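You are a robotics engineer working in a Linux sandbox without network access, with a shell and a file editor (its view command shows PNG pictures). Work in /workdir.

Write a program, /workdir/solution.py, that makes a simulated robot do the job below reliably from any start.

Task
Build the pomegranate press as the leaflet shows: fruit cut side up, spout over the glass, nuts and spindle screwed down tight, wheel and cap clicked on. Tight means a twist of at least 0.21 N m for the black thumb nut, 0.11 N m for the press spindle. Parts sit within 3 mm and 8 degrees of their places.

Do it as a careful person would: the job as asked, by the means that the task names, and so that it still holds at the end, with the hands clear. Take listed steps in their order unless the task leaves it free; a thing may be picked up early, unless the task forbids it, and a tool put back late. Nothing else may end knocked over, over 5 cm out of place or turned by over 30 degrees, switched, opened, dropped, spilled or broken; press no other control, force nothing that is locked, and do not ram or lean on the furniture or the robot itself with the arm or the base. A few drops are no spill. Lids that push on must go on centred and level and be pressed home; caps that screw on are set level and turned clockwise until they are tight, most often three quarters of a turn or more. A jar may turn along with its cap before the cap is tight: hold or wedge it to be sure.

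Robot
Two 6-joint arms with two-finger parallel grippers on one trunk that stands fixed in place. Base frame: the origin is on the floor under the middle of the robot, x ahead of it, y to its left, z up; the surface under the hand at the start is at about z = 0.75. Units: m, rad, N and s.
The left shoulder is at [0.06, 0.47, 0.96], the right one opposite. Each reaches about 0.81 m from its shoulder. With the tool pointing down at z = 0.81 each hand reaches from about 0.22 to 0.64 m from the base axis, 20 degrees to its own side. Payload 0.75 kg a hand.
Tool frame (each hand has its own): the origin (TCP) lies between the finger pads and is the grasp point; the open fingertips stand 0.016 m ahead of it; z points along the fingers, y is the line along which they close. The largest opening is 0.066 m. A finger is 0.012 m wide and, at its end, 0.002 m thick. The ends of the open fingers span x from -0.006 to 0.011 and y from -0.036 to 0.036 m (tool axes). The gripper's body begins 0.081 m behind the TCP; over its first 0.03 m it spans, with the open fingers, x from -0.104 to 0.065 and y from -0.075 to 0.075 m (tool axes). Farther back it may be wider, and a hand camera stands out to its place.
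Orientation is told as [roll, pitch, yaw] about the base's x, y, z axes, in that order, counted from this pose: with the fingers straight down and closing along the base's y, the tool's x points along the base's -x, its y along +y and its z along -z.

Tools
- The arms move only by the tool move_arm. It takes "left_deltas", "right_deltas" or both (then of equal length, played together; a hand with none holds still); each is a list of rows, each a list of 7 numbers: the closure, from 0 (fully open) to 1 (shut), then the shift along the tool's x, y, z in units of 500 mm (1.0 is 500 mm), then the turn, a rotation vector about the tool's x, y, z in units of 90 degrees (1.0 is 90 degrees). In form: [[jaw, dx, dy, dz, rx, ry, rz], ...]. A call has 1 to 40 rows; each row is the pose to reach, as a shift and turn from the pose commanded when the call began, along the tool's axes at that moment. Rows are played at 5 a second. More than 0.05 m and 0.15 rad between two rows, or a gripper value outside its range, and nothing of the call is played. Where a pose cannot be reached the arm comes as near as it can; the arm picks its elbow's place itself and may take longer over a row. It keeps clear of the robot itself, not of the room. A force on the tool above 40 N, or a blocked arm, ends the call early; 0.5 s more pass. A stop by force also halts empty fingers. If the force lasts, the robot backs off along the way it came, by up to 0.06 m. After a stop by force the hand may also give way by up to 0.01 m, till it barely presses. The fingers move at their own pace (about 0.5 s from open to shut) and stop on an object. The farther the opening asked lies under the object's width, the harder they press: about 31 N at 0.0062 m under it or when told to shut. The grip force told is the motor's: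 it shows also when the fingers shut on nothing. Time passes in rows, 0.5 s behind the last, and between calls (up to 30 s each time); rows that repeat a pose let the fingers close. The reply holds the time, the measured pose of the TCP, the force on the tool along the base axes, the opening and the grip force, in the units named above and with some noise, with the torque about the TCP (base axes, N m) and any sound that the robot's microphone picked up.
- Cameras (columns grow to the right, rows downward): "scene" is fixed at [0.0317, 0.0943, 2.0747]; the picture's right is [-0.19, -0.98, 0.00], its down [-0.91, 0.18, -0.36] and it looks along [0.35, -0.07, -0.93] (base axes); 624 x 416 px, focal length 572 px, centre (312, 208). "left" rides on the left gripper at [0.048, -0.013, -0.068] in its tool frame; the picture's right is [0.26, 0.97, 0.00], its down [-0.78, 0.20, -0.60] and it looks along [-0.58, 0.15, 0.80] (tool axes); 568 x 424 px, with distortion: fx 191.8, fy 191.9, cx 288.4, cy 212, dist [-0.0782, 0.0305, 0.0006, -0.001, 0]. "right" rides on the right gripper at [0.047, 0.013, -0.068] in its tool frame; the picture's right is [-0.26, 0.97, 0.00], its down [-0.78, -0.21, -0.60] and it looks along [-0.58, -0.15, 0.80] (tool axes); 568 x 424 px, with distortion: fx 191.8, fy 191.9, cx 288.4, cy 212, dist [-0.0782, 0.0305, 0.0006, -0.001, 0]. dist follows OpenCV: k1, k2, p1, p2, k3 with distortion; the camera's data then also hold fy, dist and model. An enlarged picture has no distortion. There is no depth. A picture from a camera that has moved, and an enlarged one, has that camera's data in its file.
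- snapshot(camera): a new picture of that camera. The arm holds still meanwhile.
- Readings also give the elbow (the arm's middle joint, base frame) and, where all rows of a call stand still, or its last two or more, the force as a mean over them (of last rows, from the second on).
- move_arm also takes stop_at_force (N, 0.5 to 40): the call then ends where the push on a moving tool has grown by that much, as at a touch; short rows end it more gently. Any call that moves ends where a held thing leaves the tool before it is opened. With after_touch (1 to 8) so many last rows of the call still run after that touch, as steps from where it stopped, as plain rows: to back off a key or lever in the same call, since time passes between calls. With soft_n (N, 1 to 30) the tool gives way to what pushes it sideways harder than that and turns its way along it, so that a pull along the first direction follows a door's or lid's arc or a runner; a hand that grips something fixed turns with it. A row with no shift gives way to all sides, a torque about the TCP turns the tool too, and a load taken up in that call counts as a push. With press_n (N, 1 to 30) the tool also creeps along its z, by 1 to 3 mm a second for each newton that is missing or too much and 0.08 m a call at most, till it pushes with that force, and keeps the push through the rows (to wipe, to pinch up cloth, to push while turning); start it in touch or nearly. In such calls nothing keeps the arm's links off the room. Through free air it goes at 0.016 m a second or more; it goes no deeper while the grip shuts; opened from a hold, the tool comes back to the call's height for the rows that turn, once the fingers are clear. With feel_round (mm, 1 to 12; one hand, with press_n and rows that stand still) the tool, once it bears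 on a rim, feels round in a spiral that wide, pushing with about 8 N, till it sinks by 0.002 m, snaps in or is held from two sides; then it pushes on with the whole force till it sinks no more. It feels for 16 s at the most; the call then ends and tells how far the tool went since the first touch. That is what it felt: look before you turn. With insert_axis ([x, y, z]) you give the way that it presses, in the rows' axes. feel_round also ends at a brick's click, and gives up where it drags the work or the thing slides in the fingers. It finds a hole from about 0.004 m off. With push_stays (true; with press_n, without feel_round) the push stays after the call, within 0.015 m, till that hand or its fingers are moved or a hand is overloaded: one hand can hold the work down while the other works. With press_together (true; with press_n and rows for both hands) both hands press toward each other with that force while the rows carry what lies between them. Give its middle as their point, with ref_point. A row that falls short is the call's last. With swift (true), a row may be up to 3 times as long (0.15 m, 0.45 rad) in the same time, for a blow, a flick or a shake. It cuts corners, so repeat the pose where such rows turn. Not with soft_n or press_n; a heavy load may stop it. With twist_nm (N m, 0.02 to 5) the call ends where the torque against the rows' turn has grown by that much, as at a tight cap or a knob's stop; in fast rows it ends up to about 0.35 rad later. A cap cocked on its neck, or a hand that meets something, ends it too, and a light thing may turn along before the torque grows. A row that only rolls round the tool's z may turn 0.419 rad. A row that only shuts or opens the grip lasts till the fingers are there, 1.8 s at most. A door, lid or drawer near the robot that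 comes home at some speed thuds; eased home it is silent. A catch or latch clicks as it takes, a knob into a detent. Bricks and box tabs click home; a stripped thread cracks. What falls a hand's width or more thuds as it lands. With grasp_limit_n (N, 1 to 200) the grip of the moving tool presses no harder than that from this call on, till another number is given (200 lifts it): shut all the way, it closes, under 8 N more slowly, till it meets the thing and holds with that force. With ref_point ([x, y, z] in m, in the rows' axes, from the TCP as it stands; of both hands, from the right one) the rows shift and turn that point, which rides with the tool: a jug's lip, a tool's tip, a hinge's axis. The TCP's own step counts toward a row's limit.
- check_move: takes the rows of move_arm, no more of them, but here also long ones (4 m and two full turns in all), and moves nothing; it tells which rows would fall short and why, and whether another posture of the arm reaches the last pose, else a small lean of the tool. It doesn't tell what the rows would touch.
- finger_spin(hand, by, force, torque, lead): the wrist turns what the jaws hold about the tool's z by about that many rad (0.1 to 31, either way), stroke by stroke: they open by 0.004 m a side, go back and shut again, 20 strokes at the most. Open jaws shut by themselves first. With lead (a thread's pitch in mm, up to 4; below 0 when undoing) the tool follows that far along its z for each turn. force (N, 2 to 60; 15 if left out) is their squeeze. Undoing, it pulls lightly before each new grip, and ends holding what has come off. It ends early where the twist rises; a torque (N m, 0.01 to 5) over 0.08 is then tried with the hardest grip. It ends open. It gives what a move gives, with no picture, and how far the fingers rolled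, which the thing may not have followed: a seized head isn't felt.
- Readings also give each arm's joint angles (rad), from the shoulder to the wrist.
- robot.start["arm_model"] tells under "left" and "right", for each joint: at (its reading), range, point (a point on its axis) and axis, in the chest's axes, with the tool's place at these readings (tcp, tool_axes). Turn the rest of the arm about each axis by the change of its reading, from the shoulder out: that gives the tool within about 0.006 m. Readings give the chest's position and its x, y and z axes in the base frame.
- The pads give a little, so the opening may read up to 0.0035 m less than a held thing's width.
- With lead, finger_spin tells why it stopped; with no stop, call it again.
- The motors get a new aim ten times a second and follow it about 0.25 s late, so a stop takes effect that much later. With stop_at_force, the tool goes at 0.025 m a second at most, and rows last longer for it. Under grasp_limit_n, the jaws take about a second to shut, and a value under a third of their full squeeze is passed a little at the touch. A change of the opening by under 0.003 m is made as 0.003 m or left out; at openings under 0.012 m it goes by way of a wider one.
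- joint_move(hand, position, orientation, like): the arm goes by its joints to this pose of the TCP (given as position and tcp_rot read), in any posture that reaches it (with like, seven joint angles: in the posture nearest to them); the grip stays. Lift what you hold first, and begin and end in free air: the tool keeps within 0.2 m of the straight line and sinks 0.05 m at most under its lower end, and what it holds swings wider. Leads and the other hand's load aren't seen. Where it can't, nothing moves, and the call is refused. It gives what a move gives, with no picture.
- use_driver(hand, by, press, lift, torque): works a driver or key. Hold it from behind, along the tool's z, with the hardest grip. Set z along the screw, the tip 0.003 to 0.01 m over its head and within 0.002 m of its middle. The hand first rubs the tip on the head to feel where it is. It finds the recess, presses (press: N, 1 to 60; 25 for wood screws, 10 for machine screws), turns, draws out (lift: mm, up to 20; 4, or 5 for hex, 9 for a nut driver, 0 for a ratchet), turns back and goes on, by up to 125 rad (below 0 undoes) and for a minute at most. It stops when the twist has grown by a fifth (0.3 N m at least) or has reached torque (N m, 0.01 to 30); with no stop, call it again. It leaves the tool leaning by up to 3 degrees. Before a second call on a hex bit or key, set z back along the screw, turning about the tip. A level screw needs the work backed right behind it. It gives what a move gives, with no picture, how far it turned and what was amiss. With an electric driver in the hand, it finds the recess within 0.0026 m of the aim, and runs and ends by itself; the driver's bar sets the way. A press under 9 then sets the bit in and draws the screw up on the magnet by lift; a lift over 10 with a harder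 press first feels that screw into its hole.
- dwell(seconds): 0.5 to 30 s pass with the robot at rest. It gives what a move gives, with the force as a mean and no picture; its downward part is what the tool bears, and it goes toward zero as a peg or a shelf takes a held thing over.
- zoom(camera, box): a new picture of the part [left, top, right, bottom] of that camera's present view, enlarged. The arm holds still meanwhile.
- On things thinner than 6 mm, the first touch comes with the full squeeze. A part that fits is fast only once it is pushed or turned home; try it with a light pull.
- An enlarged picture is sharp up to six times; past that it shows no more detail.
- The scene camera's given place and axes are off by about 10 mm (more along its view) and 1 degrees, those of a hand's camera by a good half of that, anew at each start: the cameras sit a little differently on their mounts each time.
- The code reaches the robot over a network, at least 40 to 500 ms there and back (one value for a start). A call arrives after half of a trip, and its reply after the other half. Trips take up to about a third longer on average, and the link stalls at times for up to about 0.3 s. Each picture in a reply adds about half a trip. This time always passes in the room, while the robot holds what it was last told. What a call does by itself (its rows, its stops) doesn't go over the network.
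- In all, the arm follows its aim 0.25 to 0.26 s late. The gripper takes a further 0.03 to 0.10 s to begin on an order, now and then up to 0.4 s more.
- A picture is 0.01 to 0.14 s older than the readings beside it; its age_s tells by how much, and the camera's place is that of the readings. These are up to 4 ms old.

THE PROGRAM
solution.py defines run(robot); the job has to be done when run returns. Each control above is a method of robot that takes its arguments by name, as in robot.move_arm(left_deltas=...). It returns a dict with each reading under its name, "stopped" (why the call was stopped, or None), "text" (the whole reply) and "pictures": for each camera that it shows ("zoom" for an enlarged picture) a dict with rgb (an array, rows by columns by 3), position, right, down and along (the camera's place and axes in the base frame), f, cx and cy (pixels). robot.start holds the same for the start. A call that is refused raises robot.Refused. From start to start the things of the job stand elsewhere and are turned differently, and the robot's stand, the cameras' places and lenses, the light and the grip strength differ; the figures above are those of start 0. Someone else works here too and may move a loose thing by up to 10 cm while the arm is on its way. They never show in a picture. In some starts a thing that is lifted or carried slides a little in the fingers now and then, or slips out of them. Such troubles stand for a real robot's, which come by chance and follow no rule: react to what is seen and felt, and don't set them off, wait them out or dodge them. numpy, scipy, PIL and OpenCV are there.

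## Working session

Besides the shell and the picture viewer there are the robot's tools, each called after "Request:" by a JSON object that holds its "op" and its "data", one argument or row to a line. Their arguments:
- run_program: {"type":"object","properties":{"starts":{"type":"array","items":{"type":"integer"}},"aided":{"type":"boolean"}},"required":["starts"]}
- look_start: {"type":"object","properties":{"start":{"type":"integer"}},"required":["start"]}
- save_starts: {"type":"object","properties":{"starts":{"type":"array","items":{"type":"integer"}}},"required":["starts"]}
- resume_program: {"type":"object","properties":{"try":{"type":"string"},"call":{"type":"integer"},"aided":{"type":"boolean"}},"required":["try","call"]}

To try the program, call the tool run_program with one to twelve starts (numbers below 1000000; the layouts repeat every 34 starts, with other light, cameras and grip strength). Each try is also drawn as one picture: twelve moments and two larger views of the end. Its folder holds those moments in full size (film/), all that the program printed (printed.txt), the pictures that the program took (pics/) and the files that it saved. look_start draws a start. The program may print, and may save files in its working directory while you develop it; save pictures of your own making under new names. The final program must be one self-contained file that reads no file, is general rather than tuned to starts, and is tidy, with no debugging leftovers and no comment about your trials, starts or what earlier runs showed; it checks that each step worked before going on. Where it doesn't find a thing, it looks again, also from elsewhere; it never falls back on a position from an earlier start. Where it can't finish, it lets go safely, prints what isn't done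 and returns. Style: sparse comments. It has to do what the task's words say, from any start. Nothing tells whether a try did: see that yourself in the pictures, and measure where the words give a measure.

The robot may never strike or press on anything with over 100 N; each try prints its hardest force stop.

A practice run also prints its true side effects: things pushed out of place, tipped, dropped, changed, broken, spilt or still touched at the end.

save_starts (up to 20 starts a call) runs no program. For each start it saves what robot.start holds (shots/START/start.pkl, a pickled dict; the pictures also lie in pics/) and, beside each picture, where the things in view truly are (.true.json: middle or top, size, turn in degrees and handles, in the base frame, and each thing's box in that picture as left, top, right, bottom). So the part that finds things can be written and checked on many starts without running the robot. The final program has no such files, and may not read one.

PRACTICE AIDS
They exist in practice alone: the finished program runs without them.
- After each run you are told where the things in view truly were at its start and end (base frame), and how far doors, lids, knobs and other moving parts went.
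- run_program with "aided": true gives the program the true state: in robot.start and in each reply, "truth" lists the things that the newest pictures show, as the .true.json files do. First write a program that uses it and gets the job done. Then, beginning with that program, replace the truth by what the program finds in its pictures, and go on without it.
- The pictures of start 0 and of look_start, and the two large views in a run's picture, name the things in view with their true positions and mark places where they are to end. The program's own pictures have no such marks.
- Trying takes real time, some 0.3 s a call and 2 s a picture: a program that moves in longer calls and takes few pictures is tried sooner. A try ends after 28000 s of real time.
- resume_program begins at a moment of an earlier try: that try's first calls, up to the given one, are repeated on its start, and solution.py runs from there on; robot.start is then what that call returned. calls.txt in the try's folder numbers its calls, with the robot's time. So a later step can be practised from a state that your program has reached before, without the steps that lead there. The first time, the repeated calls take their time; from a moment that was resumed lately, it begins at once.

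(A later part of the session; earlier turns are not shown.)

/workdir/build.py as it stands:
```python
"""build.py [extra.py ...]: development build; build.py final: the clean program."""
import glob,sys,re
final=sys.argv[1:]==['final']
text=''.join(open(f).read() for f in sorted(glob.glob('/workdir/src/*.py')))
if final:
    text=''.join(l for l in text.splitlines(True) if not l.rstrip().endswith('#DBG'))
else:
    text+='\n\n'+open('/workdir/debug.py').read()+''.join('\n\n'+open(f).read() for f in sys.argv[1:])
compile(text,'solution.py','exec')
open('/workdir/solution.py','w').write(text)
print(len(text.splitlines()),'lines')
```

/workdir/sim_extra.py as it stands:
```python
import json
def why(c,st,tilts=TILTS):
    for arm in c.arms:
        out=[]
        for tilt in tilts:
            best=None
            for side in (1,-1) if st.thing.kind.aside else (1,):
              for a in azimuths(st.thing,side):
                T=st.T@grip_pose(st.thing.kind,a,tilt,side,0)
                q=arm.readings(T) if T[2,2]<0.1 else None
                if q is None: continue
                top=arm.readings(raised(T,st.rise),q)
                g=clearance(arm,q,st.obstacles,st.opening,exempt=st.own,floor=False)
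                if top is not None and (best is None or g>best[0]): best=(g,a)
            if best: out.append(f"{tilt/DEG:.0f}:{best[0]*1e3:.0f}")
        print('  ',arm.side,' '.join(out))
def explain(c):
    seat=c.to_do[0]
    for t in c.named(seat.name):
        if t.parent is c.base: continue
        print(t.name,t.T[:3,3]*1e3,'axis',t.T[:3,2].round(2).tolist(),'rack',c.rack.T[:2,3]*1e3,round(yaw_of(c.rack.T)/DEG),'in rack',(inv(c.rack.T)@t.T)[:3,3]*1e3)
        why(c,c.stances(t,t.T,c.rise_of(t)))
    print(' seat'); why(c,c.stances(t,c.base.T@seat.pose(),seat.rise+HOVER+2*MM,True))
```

```bash
cd /workdir && cat src/j2_fit.py src/j3_screw.py; cat st.py; cat m_run.py
```

```text
# ---------------------------------------------------------------- fitting parts into their seats

FLOAT = 2.2 * MM


class Fitter(Mover):
    """Lowers parts into their seats on the press and checks how they sit."""

    def vantage(self, arm, T, near):
        """Joint readings over a pose of the tool that show the most of the press next to some obstacles; and those points."""
        shape, _ = self.assembly(self.base)
        eye = apply(inv(self.base.T), apply(T, arm.mount[:3, 3]) + 0.03 * UP)
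        points = shape.edges(eye, 2 * MM)[0]
        gaps = np.maximum(distances(apply(self.base.T, points), near, False), 0)
        keep = np.flatnonzero(gaps < gaps.min() + 0.06)
        keep = keep[~shape.hides(points[keep], eye)]
        points, weights = apply(self.base.T, points[keep]), np.exp((gaps[keep].min() - gaps[keep]) / 0.018)
        over = self.above(arm, T, 0)
        obstacles, options, steps = self.obstacles(), [(-1, over)], np.linspace(-0.044, 0.044, 5)
        for shift in itertools.product(steps, steps, (0.015, 0.04)):
            q = arm.readings(shifted(T, shift), over)
            if q is not None and all(clearance(arm, p, obstacles, arm.opening, arm.load()) > gap for p, gap in ((q, 0.01), ((q + over) / 2, 0.004))):
                local, lens = apply(inv(arm.tool(q)), points), arm.mount[:3, 3]
                hidden = fingers(arm.opening, 2).hides(local, lens) | Posed(arm.held.kind.shape, arm.held.pose).hides(local, lens)
                options.append((weights[arm.covers(local) & ~hidden].sum() / weights.sum() - 4 * norm(shift), q))
        worth, q = max(options, key=lambda option: option[0])
        log(f"  vantage {worth:.2f} {(arm.tool(q) - T)[:3, 3] * 1e3}")  #DBG
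        return q, points[weights > 0.3]

    def fit_in(self, arm, seat, turn):
        """Lowers the held thing into its seat; where it stays on a rim, it measures anew and tries a little aside."""
        thing = arm.held

        def tool(height):
            return shifted(self.base.T @ seat.start() @ frame(R=rz(turn)), UP * height + aside) @ inv(thing.pose)

        for attempt, radius in enumerate((0, 0, 0, 0.9, 0.9, 0.9)):
            aside = radius * MM * heading(2.1 * attempt)
            q, focus = self.vantage(arm, tool(seat.rise + HOVER), thing.obstacles(tool(seat.rise) @ thing.pose))
            self.travel(arm, q, gap=0.006 if attempt else 0.01)
            views = [self.sight_held(arm), arm.look(focus, 1.3)]
            self.sight_press(arm, views=views)
            for other in seat.tender if attempt else ():
                self.watch(arm, other, views[1])
                if not other.seat.is_filled():
                    raise Trouble(f"the {other.name} has been pushed aside")
            arm.line(arm.tool(self.above(arm, tool(seat.rise + HOVER), 0.011)), 0.012)
            arm.line(tool(seat.rise + HOVER), 0.012)
            self.sight_held(arm)
            arm.settle(tool(seat.rise + 1.5 * MM), thing.pose[:3, 3], rise=HOVER)
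            probe(self, arm, "over")  #DBG
            if self.lower(arm, seat, tool):
                return
            probe(self, arm, "stuck")  #DBG
            self.lift(arm, tool(seat.rise + HOVER + 4 * MM))
        raise Trouble(f"the {thing.name} does not go into its place")

    def watch(self, arm, thing, view):
        """Notices when a thing that lies free on the press has been pushed aside."""
        fit = self.sight(arm, thing, [3, 3, 0.4], [0.5, 0.5, 0.01], view)
        if fit.score > 0.35 and fit.count > 40:
            thing.pose = level(inv(self.base.T) @ fit.T, thing.pose[2, 3])
        log(f"watched {thing.name} at {thing.pose[:3, 3] * 1e3} {truly(self, thing)}")  #DBG

    def lower(self, arm, seat, tool):
        """Takes the held thing from just over its seat down into it; tells whether it has got there."""
        rim = min(seat.rise, 7 * MM)
        entry, least = seat.rise - rim, max(0.62 * rim, 2.3 * MM)
        if rim and self.sink(arm, tool(entry), 0 if entry else 2 * MM, 0.003) > least:
            if seat.tender:
                self.sink(arm, tool(entry), 2 * MM, 0.003)
            else:
                self.press(arm, 3, feel_round=3)
            if arm.T[2, 3] - tool(entry)[2, 3] > least:
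                return False
        for height in np.arange(0.011, entry - 4 * MM, 8 * MM)[::-1] if seat.tender else ():
            self.sink(arm, tool(height + 1.5 * MM), 0, 0.003)
            arm.settle(tool(height), arm.held.pose[:3, 3], tries=3)
        end, within = (FLOAT, 2.8 * MM) if seat.loose else (0, np.clip(seat.rise / 3, 3 * MM, 7.5 * MM))
        if entry and not self.slide_down(arm, tool(end), within):
            return False
        if seat.loose:
            self.float_to(arm, tool(0), arm.held.pose[:3, 3])
        return True

    def float_to(self, arm, goal, point):
        """Shifts the held thing just clear of what it is to rest on, so as not to drag that along."""
        if arm.T[2, 3] < goal[2, 3] + FLOAT / 2:
            arm.settle(raised(arm.T, goal[2, 3] + FLOAT - arm.T[2, 3]), point, within=2 * MM, slack=FLOAT / 2, tries=3)
        arm.settle(raised(goal, FLOAT), point, slack=FLOAT / 2, tries=7)

    def slide_down(self, arm, goal, within):
        """Goes on down as long as it gets anywhere, since a stop by force may be only the joints' friction."""
        height, depth = arm.T[2, 3] - goal[2, 3], 1.5 * MM
        while height > 2 * MM:
            before, height = height, self.sink(arm, goal, depth, 0.006, stop_at_force=22)
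            if height < within or before - height < 2 * MM or depth > 4 * MM:
                return height < within
            depth += 0 if arm.reply["stopped"] else 4 * MM
        return True

    def press(self, arm, force, **options):
        rows, down = [[arm.jaw, 0, 0, 0, 0, 0, 0]] * 12, [float(v) for v in -UP @ arm.T[:3, :3]]
        arm.took(self.robot.move_arm(**{arm.side + "_deltas": rows}, press_n=force, insert_axis=down, **options))
        log(f"  press {force} at {(inv(self.base.T) @ arm.T)[:3, 3] * 1e3} {arm.force} {said(arm.reply)[:170]}")  #DBG

    def push_home(self, thing):
        """Presses on a thing's top with the shut fingertips, harder each time, till it snaps in."""
        stances, options = self.stances(thing, thing.T, 0.012, True), []
        for arm, tilt, azimuth in itertools.product(self.arms, TILTS[:7], azimuths(thing, 1)):
            tip = np.array([3.4 + 5 * np.sign(tilt), 0, 15.5]) * MM
            pose = hand_pose((0, 0, thing.kind.top), azimuth, tilt, tip)
            options.append((stances.price(arm, pose) + 2 * abs(tilt), arm, pose, tip))
        price, arm, pose, tip = min(options, key=lambda option: option[0])
        if price == math.inf:
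            raise Trouble(f"no hand can press on the {thing.name}")
        self.travel(arm, self.lookout(arm, thing.T @ pose, 0.03, thing))
        self.find_close(arm, thing)
        arm.set_jaw(0, 200)
        goal, arm.clicked = level(thing.T, thing.T[2, 3]) @ pose, False
        arm.line(arm.tool(self.above(arm, goal, 0.014)), 0.012)
        arm.line(raised(goal, HOVER), 0.012)
        arm.settle(raised(goal, 1.0 * MM), tip, rise=HOVER)
        for force in (10, 16, 22, 28):
            if not arm.clicked and norm(arm.stray(goal, tip)[:2]) < 3.5 * MM:
                self.press(arm, force)
        self.lift(arm, raised(goal, 0.012))
        arm.set_jaw(FULL_OPENING)
        return arm

    def inspect(self, arm, thing, wanted):
        """Measures a thing that has been let go on the press; tells how much higher than wanted it sits."""
        self.come_to(arm, self.lookout(arm, arm.T, 0.025, thing))
        thing.pose = level(frame(wanted[:3, 3], thing.pose[:3, :3]), wanted[2, 3])
        view, turn = self.aim(arm, thing, 8 * MM), 3 if thing.kind.symmetry else 0.01
        self.sight_press(arm, views=[view], skip=thing)
        fit = self.sight(arm, thing, [2, 2, 2], [1.5, 1.5, turn], view)
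        if fit.score < 0.2:
            raise Trouble(f"the {thing.name} is not seen in its place")
        thing.T = fit.T
        excess = thing.pose[2, 3] - wanted[2, 3] if tilt_of(thing.pose) < 5 * DEG else math.inf
        log(f"seen {thing.name} {mmdeg(offset(wanted, thing.pose))[:3]} tilt {tilt_of(thing.pose) / DEG:.1f}")  #DBG
        if abs(excess) < thing.seat.slack:
            thing.pose = level(thing.pose, wanted[2, 3])
            thing.T = self.sight(arm, thing, [1.5, 1.5, 0.3], [0.2, 0.2, turn], view).T
            thing.pose = level(thing.pose, wanted[2, 3])
        log(f"seated {thing.name} {excess * 1e3:.1f} yaw {thing.askew() / DEG:.1f} at {thing.pose[:3, 3] * 1e3} {truly(self, thing)}")  #DBG
        for other in thing.seat.ringed:
            self.watch(arm, other, view)
        return excess

    def centre(self, arm, thing, grip):
        """Shifts and turns a thing that has play in its seat till it is in the middle; tells whether it sits well.

        A ring first herds what lies within it back to the middle.
        """
        seat = thing.seat
        for _ in range(3):
            gap = seat.pose()[:2, 3] - thing.pose[:2, 3]
            strays = [other.pose[:2, 3] for other in seat.ringed if norm(other.pose[:2, 3]) > 1.7 * MM]
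            if (norm(gap) < 1.3 * MM or not seat.loose) and abs(thing.askew()) < 3 * DEG and not strays:
                break
            goal = self.base.T @ nudged(thing.pose, np.r_[gap, 0, 0, 0, -thing.askew()])
            detours = [self.base.T @ frame((*(-2 * MM * unit(stray)), seat.at[2]), thing.pose[:3, :3]) for stray in strays]
            self.reach_round(arm, thing, grip)
            self.close_on(arm, thing, grip)
            for T in detours + [goal]:
                self.float_to(arm, T @ inv(thing.pose), thing.pose[:3, 3] if seat.loose else (0, 0, 0.01))
            self.put(arm, self.base)
            if abs(self.inspect(arm, thing, seat.start())) > seat.slack:
                return False
        straight = abs(thing.askew()) < min(4 + seat.setbacks, 7) * DEG
        return straight and norm(thing.pose[:2, 3] - seat.at[:2]) < (2.6 if seat.loose else 3.5) * MM


# ---------------------------------------------------------------- screwing

WRIST_TRAVEL = 2.7
UPRIGHT = (0.0, 1, 0.0)


class Thread:
    """How far a screwed part goes down its thread and how far in one turn (mm), and the twist that it gets."""

    def __init__(self, travel, lead, twist):
        self.travel, self.lead, self.twist = travel * MM, lead * MM, twist


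class Fastener(Fitter):
    """Screws things down."""

    def take_upright(self, thing):
        """Brings an upright hand round a thing that sits on the press, and tells which arm that is."""
        source = self.stances(thing, thing.T, 0.015, True)
        options = [(price, a, arm) for arm in self.arms for price, a in source.options(arm, UPRIGHT)]
        if not options:
            raise Trouble(f"no hand can stand upright over the {thing.name}")
        _, azimuth, arm = min(options, key=lambda option: option[0])
        self.grasp(arm, thing, (azimuth, *UPRIGHT))
        return arm

    def wind_back(self, arm, thing, start):
        """Turns the open hand back to a reading of the wrist, and centres it on the thing again."""
        arm.set_jaw(thing.kind.width + 0.012)
        arm.roll(-start - arm.sign * arm.q[5], 0.4)
        goal = thing.T @ grip_pose(thing.kind, 0, *UPRIGHT)
        gap = arm.stray(goal, (0, 0, 0))
        if norm(gap[:2]) > 1.5 * MM or abs(gap[2]) > 2.5 * MM:
            arm.settle(goal @ frame(R=rz(yaw_of(inv(goal) @ arm.T))), within=0.8 * MM, slack=1.5 * MM, tries=3)

    def twist(self, arm, thing, angle, step, lead, force, torque):
        """Grips the thing and turns it clockwise; tells whether the torque was reached, and how far it went."""
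        arm.set_jaw(0, force)
        if abs(arm.opening - thing.kind.width) > 5 * MM:
            raise Trouble(f"the fingers did not close on the {thing.name}")
        turn = arm.roll(angle, step, lead, twist_nm=torque)
        log(f"  twist {torque} turned {turn:.2f} z {(arm.T[2, 3] - TABLE) * 1e3:.1f} {arm.reply[arm.side + '_torque'][2]} {said(arm.reply)[:70]}")  #DBG
        return "torque" in str(arm.reply["stopped"]), turn

    def screw_down(self, thing, seat):
        """Turns a thing down its thread stroke by stroke, and then tight."""
        thread, bottom = seat.thread, seat.at[2]
        arm, firm = self.take_upright(thing), 0
        for _ in range(int(2 * thread.travel / thread.lead) + 8):
            self.wind_back(arm, thing, 1.0 if firm else WRIST_TRAVEL)
            if firm:
                stopped, turn = self.twist(arm, thing, 0.6, 0.025, 0, 200, thread.twist)
            else:
                stopped, turn = self.twist(arm, thing, 2 * WRIST_TRAVEL, 0.3, thread.lead, 15, 0.1)
            thing.pose[2, 3] = max(bottom, thing.pose[2, 3] - turn / math.tau * thread.lead)
            firm = firm + 1 if stopped else 0
            if firm == 3:
                break
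        self.release(arm, thing)
        excess = self.inspect(arm, thing, raised(seat.pose(), thing.pose[2, 3] - bottom if firm < 3 else 0))
        if abs(excess) > seat.slack or firm < 3:
            raise Trouble(f"the {thing.name} is not screwed down tight")
        return True
"""Loads a checkpoint offline."""
import glob,os,sys
exec(''.join(open(f).read() for f in sorted(glob.glob('/workdir/src/*.py')))+'\n'+open('/workdir/debug.py').read())
def log(*a): print(*a)
def keep(*a): pass
def load(run,n):
    class U(pickle.Unpickler):
        def persistent_load(s,k): return None if k=='robot' else np.zeros([int(v) for v in k.split()[1:]] + [3], np.uint8) if k.startswith('img ') else globals().get(k[6:],Ground) if k.startswith('class ') else KINDS[k]
    c=U(open(f'/workdir/runs/{run}/state{n}.pkl','rb')).load()
    c.to_do=seats()[len(seats())-len(c.to_do):]
    return c
def run(robot):
    c = begin(robot)
    stop = open('/workdir/stop.txt').read().strip()
    old = Builder.step
    def step(s):
        if s.to_do[0].name == stop: raise SystemError('stop')
        return old(s)
    Builder.step = step
    try:
        c.build()
        c.stand_back()
        log('FINISHED', [s.name for s in c.to_do])
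    except Exception as e:
        log('ENDED', [f.name for f in traceback.extract_tb(e.__traceback__)][2:], repr(e), traceback.extract_tb(e.__traceback__)[-1].lineno)
```

```bash
cd /workdir && sed -n 95,173p src/c_models.py; ./S 044
```

```text
                      box((-7.85, 7.85), (-80, -45.5), (3.1, 4.7))),
                [post(46, 0, 4), post(46, 0, 20, wall=3), post(4, 4, 10), block((-8, 8), (-80, -46), 3, 12)],
                3, 12, aside=44.5, spare=7, symmetry=math.tau, marks=[(0, -60, 12), (0, -80, 8)]),
    "disc": Kind(turned([(5, 0), (29, 0.5), (29, 8.5), (28.5, 9), (5.5, 9), (5, 8.5)]), [post(29, 0, 9)], 58, 7.5),
    "fruit": Kind(turned([(0, 0), (14, 0), (21, 4.2), (25.8, 10.7), (28, 18), (28.25, 27), (0, 27)], faint=(1, 2, 3, 4)),
                  [post(22, 0, 8), post(28, 8, 27)], 56, 22, force=6),
    "basket": Kind(turned([(30.5, 0.3), (34, 0.4), (34, 49.4), (33.45, 50), (31, 50), (30.5, 49.4)]),
                   [post(34, 0, 50, wall=3.5)], 3.5, 44, aside=32.25, spare=7),
    "plate": Kind(turned([(0, 0), (29, 0.2), (29, 4.9), (28.1, 6), (9, 6), (9, 29.1), (8, 30), (0, 30)]),
                  [post(29, 0, 6), post(9, 6, 30)], 18, 20),
    "column": Kind(turned([(4.4, 0), (9.6, 0.5), (9.6, 139.3), (9, 140), (5.15, 140), (4.4, 139.2)], faint=(0,)),
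                   [post(9.5, 0, 140)], 19, 120),
    "crossbar": Kind(Shape(box((-88, 88), (-13.85, 13.85), (0.2, 13.8)),
                           *[Lathe([(0, 13.8), (4.6, 13.8), (4.6, 13.81), (0, 13.81)], (x, 0, 0), faint=(1,)) for x in (-ROD_X, ROD_X)],
                           Lathe([(6.45, 13.8), (13, 13.8), (13, 25.4), (12.4, 26), (7.05, 26), (6.45, 25.4)], faint=(0,))),
                     [block((-88, 88), (-14, 14), 0, 14), post(13, 14, 26)], 26, 21.5, symmetry=math.pi,
                     marks=[(-ROD_X - 8, 0, 14), (ROD_X + 8, 0, 14)]),
    "washer": Kind(turned([(4.55, 0), (12, 0.45), (12, 3.4), (11.5, 4), (5.1, 4), (4.55, 3.4)], faint=(0,)),
                   [post(12, 0, 4)], 24, 4.5, spare=6),
    "nut": Kind(turned([(4.3, 0), (9, 0), (9, 5.3), (16, 5.3), (16, 15.4), (15.4, 16), (4.9, 16), (4.3, 15.4)], faint=(0, 2)),
                [post(9, 0, 5), post(16.3, 5, 16)], 32, 11),
    "spindle": Kind(turned([(0, 0), (3.8, 0), (5.4, 3), (5.4, 38), (12.3, 38), (13, 38.7), (13, 53.3), (12.3, 54),
                            (3.95, 54), (3.95, 63.8), (2.8, 65), (0, 65)], faint=(2, 3, 4, 8)),
                    [post(6, 0, 38), post(13, 38, 54), post(4, 54, 65)], 26, 46),
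    "wheel": Kind(turned([(0, 0), (9, 0), (9, 5), (29.35, 5), (29.35, 12.9), (27.3, 15), (23.2, 15), (21.2, 13), (5, 13), (5, 18.8),
                          (4, 20), (0, 20)], faint=(1, 2)),
                  [post(9, 0, 5), post(29.4, 5, 15), post(5, 15, 20)], 58, 10.5),
    "cap": Kind(turned([(0, 0), (10.4, 0.3), (10.45, 11.9), (7.4, 15), (0, 15)]), [post(10.6, 0, 15)], 21, 8),
}
LOADED_RACK = Shape(*RACK.solids, *[Lathe(KINDS[name].shape.solids[0].profile / MM, at, faint=(0,))
                                    for name, seats in RACK_SEATS.items() for at in seats])


class Thing:
    """A thing whose pose is kept in the room's frame or in that of its parent: another thing or an arm."""

    def __init__(self, name, T=None):
        self.name, self.kind, self.pose = name, KINDS[name], T
        self.parent = self.seat = None

    @property
    def T(self):
        return self.pose if self.parent is None else self.parent.T @ self.pose

    @T.setter
    def T(self, T):
        self.pose = T if self.parent is None else inv(self.parent.T) @ T

    @property
    def holder(self):
        return None if self.parent is None or isinstance(self.parent, Thing) else self.parent

    def mount(self, parent, pose=None):
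        T = self.T
        self.parent, self.pose = parent, pose
        if pose is None:
            self.T = T

    def askew(self):
        """By how much a thing that is not round is turned on its parent."""
        return math.remainder(yaw_of(self.pose), self.kind.symmetry) if self.kind.symmetry else 0.0

    def lose(self, why="is not where it was"):
        self.pose = self.parent = None
        raise Trouble(f"the {self.name} {why}")

    def obstacles(self, T=None):
        """The thing's obstacle rows in the room, each followed by the cosine and sine of its turn."""
        T, rows = self.T if T is None else T, []
        for x, y, hx, hy, r, wall, low, high in self.kind.room:
            ends, yaw = apply(T, [(x, y, low), (x, y, high)]), yaw_of(T)
            if tilt_of(T) > 8 * DEG:
                run = ends[1] - ends[0]
                girth = r + math.hypot(hx, hy)
                slope = girth * math.sin(tilt_of(T))
                hx, hy, r, wall, yaw = norm(run[:2]) / 2 + girth * abs(T[2, 2]), girth, 0, 0, math.atan2(run[1], run[0])
                ends[:, 2] = ends[:, 2].min() - slope, ends[:, 2].max() + slope
            rows.append([*ends.mean(0)[:2], hx, hy, r, wall, *ends[:, 2], math.cos(yaw), math.sin(yaw)])
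        return np.array(rows)
== 044_start2 FINISHED []  1257 cpu 172 next None felt 1 tries 17
== 044_start13 FINISHED []  1529 cpu 211 next None felt 9 tries 23
   after 637 (column): the column does not go into its place
== 044_start17 FINISHED ['washer', 'nut', 'nut', 'spindle', 'wheel', 'cap']  665 cpu 104 next washer felt 3 tries 14
   after 623 (washer): the washer does not sit in the fingers as it should
   after 665 (washer): there is no place to put the washer down
   after 665 (washer): there is no place to put the washer down
   after 665 (washer): there is no place to put the washer down
   after 665 (washer): there is no place to put the washer down
   after 665 (washer): there is no place to put the washer down
   after 665 (washer): there is no place to put the washer down
== 044_start19 FINISHED []  1472 cpu 247 next None felt 5 tries 18
   after 1119 (spindle): a pose is out of reach
   after 1134 (spindle): a pose is out of reach
   after 1152 (spindle): no free way for the right arm
== 044_start35 FINISHED []  1281 cpu 191 next None felt 3 tries 17
   after 267 (strainer): the strainer is not where it was
== 044_start38 FINISHED []  1137 cpu 158 next None felt 3 tries 18
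   after 55 (glass): the strainer is not where it was
   after 866 (spindle): no free way for the right arm
== 044_start40 FINISHED ['spindle', 'wheel', 'cap']  1216 cpu 210 next spindle felt 2 tries 15
   after 177 (glass): the press is not where it was
   after 683 (crossbar): the left arm was stopped: stopped in row 6 (left hand): the force on the tool passed its limit at 40 N (the re
   after 711 (crossbar): the left arm was stopped: stopped in row 6 (left hand): the force on the tool passed its limit at 40 N (the re
   after 712 (crossbar): the left arm was stopped: stopped in row 5 (left hand): the force on the tool passed its limit at 40 N (the re
   after 713 (crossbar): the left arm was stopped: stopped in row 4 (left hand): the force on the tool passed its limit at 40 N (the re
   after 714 (crossbar): the left arm was stopped: stopped in row 5 (left hand): the force on the tool passed its limit at 40 N (the re
   after 1130 (spindle): no way is found to bring the spindle to its place
   after 1144 (spindle): no way is found to bring the spindle to its place
   after 1156 (spindle): no way is found to bring the spindle to its place
== 044_start41 FINISHED []  1369 cpu 153 next None felt 5 tries 18
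== 044_start42 FINISHED []  1169 cpu 195 next None felt 2 tries 17
== 044_start49 FINISHED ['spindle', 'wheel', 'cap']  1217 cpu 208 next spindle felt 2 tries 15
   after 134 (glass): the press is not where it was
   after 429 (basket): the basket does not sit right
   after 1131 (spindle): no way is found to bring the spindle to its place
   after 1145 (spindle): no way is found to bring the spindle to its place
   after 1157 (spindle): no way is found to bring the spindle to its place
   after 1169 (spindle): no way is found to bring the spindle to its place
   after 1181 (spindle): no way is found to bring the spindle to its place
   after 1193 (spindle): no way is found to bring the spindle to its place
   after 1205 (spindle): no way is found to bring the spindle to its place
== 044_start50 FINISHED []  1109 cpu 137 next None felt 4 tries 17
== 044_start52 FINISHED []  1343 cpu 173 next None felt 4 tries 17
   after 218 (strainer): the strainer is not where it was
   after 1032 (spindle): a pose is out of reach
```

```bash
cd /workdir && python build.py final && wc solution.py && grep -n "log(\|keep(\|probe(\|checkpoint\|open(" solution.py | head; head -30 solution.py; grep -v '\[k' runs/044_start40/log.txt | awk '/checkpoint 683/,/checkpoint 716/' | cut -c1-260 | head -70
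```

```text
2572 lines
  2572  16895 131847 solution.py
456:        r, g, b = np.moveaxis(np.log(cv2.GaussianBlur(self.smooth, (0, 0), blur) + 4), 2, 0)
1267:        r, g, b = np.moveaxis(np.log(self.rgb + 4), 2, 0)
"""Builds the pomegranate press with two arms, guided by the scene camera and the hand cameras."""
import functools
import itertools
import math

import cv2
import numpy as np
from scipy.ndimage import maximum_filter
from scipy.spatial import ConvexHull
from scipy.spatial.transform import Rotation

MM = 0.001
DEG = math.pi / 180
TABLE = 0.75
UP = np.array([0.0, 0.0, 1.0])
HANDS = ("left", "right")


class Trouble(Exception):
    """A step did not work out."""


# ---------------------------------------------------------------- poses

def rot(v):
    return cv2.Rodrigues(np.array(v, float))[0]


def rotvec(R):
    return Rotation.from_matrix(R).as_rotvec()
=== checkpoint 683 cpu 111 next crossbar
TRACE ba -0,0 | di -0,0 | gl -0,-0 | ha -0,-1 | pa 0,-0 y0 | pl -0,0 | st 1,-0
    right [ 332.2 -106.9 1074.6] w 66.1 F [5.7 5.  2. ] 
    right [ 190.8 -463.9 1067.3] w 66.1 F [ 2.9 -0.4  2.7] 
    right [ 150.  -615.7 1079. ] w 66.1 F [-1.7  3.7 -2.4] 
  base 0.63 [-0.6  0.5  1.6 -0.   0.   0.1]
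  rack 0.68 [-0.5 -0.2  0.8 -0.  -0.  -0. ]
plan crossbar [(2.8, True)]
pick crossbar left az 0 tilt -41 1
    left [ 207.2  384.1 1066.7] w 66.1 F [-3.7  1.4 -2.3] 
    left [ 349.2  -32.4 1073.4] w 66.1 F [-5.3  6.3 -3.9] 
    left [ 404.6 -124.8  809.1] w 66.1 F [-6.4 10.   2. ] 
  sight crossbar score 0.69 n 263 surprise 4.0 [-1.1 -0.2  2.4 -0.2  0.2 -0.4]
    left [ 405.5 -125.6  809.6] w 44.1 F [-8.5 10.5  1.5] 
    left [ 404.1 -124.5  798. ] w 44.1 F [0.2 0.  1.5] 
    left [ 404.9 -126.3  798.6] w 44.1 F [-8.7  9.8  2.2] 
settle 1 [-0.5 -0.2 -0.6 -0.2  0.   0.2]
    left [ 402.4 -124.5  776.7] w 44.1 F [-5.7  7.7  3.6] 
    left [ 403.9 -126.   779.3] w 44.1 F [-6.2  9.2  1.2] 
settle 1 [ 0.5 -0.5  0.9 -0.3 -0.4 -0. ]
    left [ 404.1 -126.4  779.5] w 27.3 F [-8.2  8.8  0.5] 
    left [ 402.3 -123.8  779.7] w 27.3 F [ 1.9 -3.8 -6.6] 
    left [ 405.  -126.9  790.7] w 27.3 F [ 11.7 -13.8  -8.2] 
settle 1 [-0.9  0.4  0.9 -0.6 -0.4 -0.1]
  vantage 0.69 [ 44. -22.  15.]
    left [ 395.6 -112.9  805.5] w 27.3 F [ 3.1 -4.  -2. ] stops so far: 1, the hardest at 40 N | stopped in row 6 (left hand): the force on the tool passed its limit at 40 N (the readings are from after the stop); the commanded pose is now the measured one
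TROUBLE the left arm was stopped: stopped in row 6 (left hand): the force on the tool passed its limit at 40 N (the readings are from after the stop); the commanded pose is now the measured one
=== checkpoint 711 cpu 113 next crossbar
TRACE ba -0,0 | di -0,0 | gl -0,-0 | ha -0,-1 | pa 0,-0 y0 | pl -0,0 | st 1,-0
    left [ 391.2 -103.7  826.9] w 27.3 F [ 2.3 -2.8 -0.7] stops so far: 2, the hardest at 40 N | stopped in row 6 (left hand): the force on the tool passed its limit at 40 N (the readings are from after the stop); the commanded pose is now the measured one
TROUBLE the left arm was stopped: stopped in row 6 (left hand): the force on the tool passed its limit at 40 N (the readings are from after the stop); the commanded pose is now the measured one
=== checkpoint 712 cpu 114 next crossbar
TRACE ba -0,0 | di -0,0 | gl -0,-0 | ha -0,-1 | pa 0,-0 y0 | pl -0,0 | st 1,-0
    left [383.3 -92.5 827.3] w 27.3 F [ 1.7 -3.2 -1.4] stops so far: 3, the hardest at 40 N | stopped in row 5 (left hand): the force on the tool passed its limit at 40 N (the readings are from after the stop); the commanded pose is now the measured one
TROUBLE the left arm was stopped: stopped in row 5 (left hand): the force on the tool passed its limit at 40 N (the readings are from after the stop); the commanded pose is now the measured one
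=== checkpoint 713 cpu 114 next crossbar
TRACE ba -0,0 | di -0,0 | gl -0,-0 | ha -0,-1 | pa 0,-0 y0 | pl -0,0 | st 1,-0
    left [373.3 -79.2 812.2] w 27.3 F [ 1.  -1.1 -0.5] stops so far: 4, the hardest at 40 N | stopped in row 4 (left hand): the force on the tool passed its limit at 40 N (the readings are from after the stop); the commanded pose is now the measured one
TROUBLE the left arm was stopped: stopped in row 4 (left hand): the force on the tool passed its limit at 40 N (the readings are from after the stop); the commanded pose is now the measured one
=== checkpoint 714 cpu 114 next crossbar
TRACE ba -0,0 | di -0,0 | gl -0,-0 | ha -0,-1 | pa 0,-0 y0 | pl -0,0 | st 1,-0
    left [364.2 -66.  816.3] w 27.3 F [ 1.7 -2.5 -1.1] stops so far: 5, the hardest at 40 N | stopped in row 5 (left hand): the force on the tool passed its limit at 40 N (the readings are from after the stop); the commanded pose is now the measured one
TROUBLE the left arm was stopped: stopped in row 5 (left hand): the force on the tool passed its limit at 40 N (the readings are from after the stop); the commanded pose is now the measured one
=== checkpoint 715 cpu 114 next crossbar
TRACE ba -0,0 | di -0,0 | gl -0,-0 | ha -0,-1 | pa 0,-0 y0 | pl -0,0 | st 1,-0
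    left [571.5  73.8 793.2] w 27.3 F [0.  0.1 0.2] stops so far: 5, the hardest at 40 N
  sight crossbar score 0.71 n 265 surprise 0.6 [-0.1 -0.5  0.3 -1.5 -0.2 -0.2]
    left [575.7  70.3 784. ] w 27.3 F [-5.4  4.6  0.9] stops so far: 5, the hardest at 40 N
    left [577.9  68.8 778.2] w 27.3 F [-9.3  4.9  4.4] stops so far: 5, the hardest at 40 N
  sink [ 2.2 -2.6  1.2 -0.4 -0.7 -0.1]
    left [577.8  68.3 778.6] w 35.3 F [ 0.1 -0.7 -0.5] stops so far: 5, the hardest at 40 N
    left [577.6  70.5 795.3] w 35.3 F [ 3.  -0.9 -5.2] stops so far: 5, the hardest at 40 N
    left [577.7  70.6 795.8] w 66.1 F [ 4.2 -1.  -5. ] stops so far: 5, the hardest at 40 N
    left [ 441.5  583.8 1031.3] w 66.1 F [6.4 3.3 0.6] stops so far: 5, the hardest at 40 N
    left [ 150.6  619.  1077.9] w 66.1 F [1.6 3.6 2.3] stops so far: 5, the hardest at 40 N
  base 0.63 [-0.6  0.5  1.6 -0.   0.   0.1]
  rack 0.67 [-0.4 -0.3  0.6 -0.  -0.   0. ]
plan crossbar [(2.4, True)]
pick crossbar left az 0 tilt -22 1
    left [ 535.3  527.  1021.3] w 66.1 F [-6.8 -0.8 -1.8] stops so far: 5, the hardest at 40 N
    left [586.9  69.9 807.9] w 66.1 F [-2.   1.5  2.2] stops so far: 5, the hardest at 40 N
  sight crossbar score 0.69 n 258 surprise 1.0 [-0.3 -0.7  1.  -0.2  0.1 -0.2]
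    left [587.1  70.  807. ] w 44.1 F [-10.6   8.    0.7] stops so far: 5, the hardest at 40 N
    left [577.6  71.  788.6] w 44.1 F [ 14.6 -10.3  -3.2] stops so far: 5, the hardest at 40 N
    left [578.9  68.  790.1] w 44.1 F [-4.1  3.   2.6] stops so far: 5, the hardest at 40 N
    left [579.   66.8 790.1] w 44.1 F [-11.8   8.2   1.5] stops so far: 5, the hardest at 40 N
settle 2 [ 0.3 -0.1 -1.6 -0.  -0.3  0.2]
    left [578.   67.8 781.5] w 44.1 F [ 1.7 -1.   2.5] stops so far: 5, the hardest at 40 N
    left [577.5  68.  780.4] w 44.1 F [-10.7   7.1   0.8] stops so far: 5, the hardest at 40 N
    left [578.5  67.1 780.6] w 44.1 F [-11.4   9.    1.9] stops so far: 5, the hardest at 40 N
```

Request:
{"op": "run_program", "data": {
  "starts": [50]
}}

```text
start 50: the program ran to its end; ended at 2254 s after 1110 calls; force stops 0; side effects: none; picture: runs/045_start50/film.png
truly, at the start (base frame, m): red press base middle [0.476, 0.003, 0.846], turned -90.0 degrees; small juice glass middle [0.493, 0.383, 0.771], turned -78.0 degrees; small steel strainer middle [0.628, -0.03, 0.761], turned 84.0 degrees; steel juice pan middle [0.599, 0.176, 0.76], turned -106.0 degrees; white drain disc middle [0.348, 0.354, 0.754], turned 176.0 degrees; pomegranate half middle [0.36, 0.194, 0.763], turned -172.0 degrees; perforated press basket middle [0.621, 0.307, 0.775], turned -138.0 degrees; black press plate middle [0.324, 0.071, 0.765], turned 18.0 degrees; red crossbar middle [0.376, -0.201, 0.763], turned -82.0 degrees; press column middle [0.545, -0.16, 0.83], turned -90.0 degrees; brass washer middle [0.492, -0.175, 0.77], turned -90.0 degrees; press column middle [0.545, -0.215, 0.83], turned -90.0 degrees; brass washer middle [0.492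, -0.235, 0.77], turned -90.0 degrees; black thumb nut middle [0.31, -0.097, 0.758], turned -178.0 degrees; black thumb nut middle [0.648, -0.282, 0.758], turned -92.0 degrees; press spindle middle [0.507, -0.348, 0.764], turned -123.0 degrees
truly, at the end (base frame, m): red press base middle [0.347, 0.046, 0.846], turned -84.0 degrees; small juice glass middle [0.293, 0.04, 0.787], turned -71.0 degrees; small steel strainer middle [0.293, 0.041, 0.806], turned 90.0 degrees; steel juice pan middle [0.359, 0.047, 0.832], turned -85.0 degrees; white drain disc middle [0.376, 0.049, 0.83], turned -178.0 degrees; pomegranate half middle [0.376, 0.049, 0.848], turned -133.0 degrees; perforated press basket middle [0.376, 0.049, 0.851], turned -133.0 degrees; black press plate middle [0.375, 0.05, 0.877], turned 22.0 degrees; red crossbar middle [0.376, 0.049, 0.919], turned 96.0 degrees; press column middle [0.384, -0.023, 0.836], turned -77.0 degrees; brass washer middle [0.383, -0.022, 0.922], turned -84.0 degrees; press column middle [0.368, 0.12, 0.836], turned -131.0 degrees; brass washer middle [0.368, 0.12, 0.922], turned -121.0 degrees; black thumb nut middle [0.368, 0.121, 0.932], turned -168.0 degrees; black thumb nut middle [0.383, -0.023, 0.932], turned -96.0 degrees; press spindle middle [0.376, 0.049, 0.926], turned -151.0 degrees
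The press is built.
```

```bash
cd /workdir && rm -rf runs/045_*/pics; grep -c "passed its limit" runs/*/log.txt | grep -v ":0"; grep -v '\[k' runs/044_start40/log.txt | awk '/^drag/,/checkpoint/' | cut -c1-240 | head -60; cat sim.py | head -50
```

```text
runs/043_start3/log.txt:1
runs/044_start40/log.txt:10
runs/044_start52/log.txt:1
drag [(np.float64(0.11), 32, np.float64(1.0)), (np.float64(0.16), 50, np.float64(0.97))]
    left [508.8 369.3 955.4] w 66.1 F [-5.8  0.  -1.1] 
    left [601.2 222.6 910.5] w 66.1 F [-11.7   3.3  -0.7] 
  sight press score 0.53 n 421 surprise 0.1 [-0.1  0.1  0.4  0.  -0.  -0.2]
    left [600.8 221.7 907.7] w 36.0 F [ 2.4 -0.1  0.4] 
    left [600.7 225.8 915.9] w 36.0 F [13.1 -3.7 -0.7] 
    left [594.5 189.8 858.6] w 36.0 F [ 1.6 -0.5  2.4] 
settle 0 [ 0.9 -0.4 -0.6 -0.2  0.3 -0. ]
    right [ 442.8 -307.7  970.3] w 66.1 F [-5.3 -2.7 -0.9] 
    right [563.3   8.9 930.4] w 66.1 F [-9.8 -7.9  0.5] 
  sight press score 0.64 n 434 surprise 0.1 [-0.3 -0.3  0.5 -0.   0.   0.1]
    right [563.6   9.5 931. ] w 36.0 F [-10.3  -8.1  -0.8] 
    right [559.8   9.4 933. ] w 36.0 F [12.   8.8 -1.5] 
    right [573.7  42.4 909.2] w 36.0 F [-12.   -9.5  -0.1] 
settle 0 [-0.2 -0.2 -1.8 -0.2  0.2  0.1]
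    left [594.8 189.9 858.2] w 7.7 F [-4.2  1.5  1.7] 
    right [573.5  42.7 909.1] w 7.7 F [-5.9 -5.6  1.9] 
    left [478.2 202.4 859.8] w 7.7 F [13.6 -6.6 -6.4] 
    right [477.8  48.5 908.9] w 7.7 F [15.  14.6 -5.4] 
    left [405.4 221.4 858.1] w 7.7 F [ 2.3 -2.1 -3.5] stopped in row 16 (right hand): the held thing left the tool; the commanded pose is now the measured one
    right [394.6  65.2 909.4] w 0.0 F [ 1.2  0.4 -0.3] stopped in row 16 (right hand): the held thing left the tool; the commanded pose is now the measured one
    left [405.5 221.2 858.2] w 35.7 F [ 0.8 -0.8  0.4] 
    right [393.7  65.  908.9] w 36.0 F [-2.2 -2.4 -0.1] 
    left [403.7 253.9 911.8] w 35.7 F [-0.2  0.2 -4.7] 
    left [405.  253.7 913.8] w 65.8 F [ 2.6 -0.4 -3.3] 
    right [385.3  31.8 936.4] w 36.0 F [ 5.5  7.  -3.5] 
    right [384.6  31.4 936.2] w 66.1 F [ 5.6  7.7 -1.8] 
    right [ 354.3 -277.4  980.8] w 66.1 F [ 4.   2.9 -1. ] 
    right [ 165.4 -602.  1065.6] w 66.1 F [-1.4  2.  -3.5] 
    right [ 151.2 -619.6 1080. ] w 66.1 F [-1.9  2.  -4.2] 
  sight press score 0.21 n 410 surprise 7.7 [14.6  1.8  1.4 -0.4  0.3  7.5]
TROUBLE the press is not where it was
=== checkpoint 218 cpu 52 next glass
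"""Planning only: ideal arms, no pictures. sim.py [starts]"""
exec(open('/workdir/st.py').read())
LOG=[]
def log(*a): LOG.append(' '.join(map(str,a)))
def checkpoint(c): pass
def over(n):
    for d in sorted(glob.glob(f'/workdir/runs/0[3-9]*_start{n}'))[::-1]:
        f=sorted(glob.glob(d+'/k/0[0-3]*_over.pkl')); st=sorted(int(x.split('state')[1][:-4]) for x in glob.glob(d+'/state*.pkl'))
        if f and st and st[0]<150:
            o=pickle.load(open(f[0],'rb')); o['rgb']=cv2.imdecode(o['jpg'],1)
            return View(o,o['T']),load(d.split('/')[-1],st[0]).base.T
    d=sorted(glob.glob(f'/workdir/runs/01[12]_start{n}'))[-1]
    o=pickle.load(open(d+'/over.pkl','rb'));c=pickle.load(open(d+'/cal.pkl','rb'))
    return View(o,c['scene']),c['base']
class R:
    truth=None
    start=pickle.load(open('/workdir/shots/0/start.pkl','rb'))
def _play(s,path,free=True,lead=True,**o):
    s.q=path[-1]; s.rowsum=getattr(s,'rowsum',0)+len(path)
def _jaw(s,opening,force=None):
    s.jaw=1-opening/FULL_OPENING; s.opening=max(opening,s.want)
def _settle(s,T,*a,**k):
    q=s.readings(T,s.q)
    if q is None: log('settle out of reach')
    else: s.q=q
    return 0
Arm.play,Arm.set_jaw,Arm.settle,Arm.want=_play,_jaw,_settle,0.007
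Arm.look=lambda *a,**k: None
class Sim(Builder):
    def setup(s,n):
        v,B=over(n); s.top=TopView(v); s.base.T=B
        for a in s.arms: a.q=s.rest(a)
        s.rack=Thing('rack',level(find_rack(s.top).T)); s.things+=[s.rack]+[Thing(k) for k in PARTS]
        for name,S in RACK_SEATS.items():
            for t,at in zip(s.named(name),S): t.mount(s.rack,frame(np.array(at)*MM))
        Builder.take_stock(s); s.ground.maps[...,1]=1
        sp=s.named('spindle')[0]
        if sp.T is None:
            tr=[t for t in json.load(open(f'/workdir/shots/{n}/pics/000_scene.true.json'))['things'] if 'spindle' in t['name']][0]
            sp.T=lying((*tr['centre'][:2],TABLE+.013),0.5,8*DEG,sp.kind)
    def look_over(s): return s.top
    def take_stock(s):
        for a in s.arms: s.park(a)
    def find_close(s,arm,thing): arm.want=thing.kind.width; return 0
    def sight_held(s,arm): pass
    def sight_press(s,arm,*a,**k): arm.want=arm.want if arm.held else .007
    def inspect(s,arm,thing,w):
        arm.line(arm.tool(s.lookout(arm,arm.T,0.025,thing))); thing.pose=level(frame(w[:3,3],thing.pose[:3,:3]),w[2,3]); return 0
    def press(s,arm,*a,**o): arm.clicked=True
    def twist(s,arm,thing,*a): return True,0
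```

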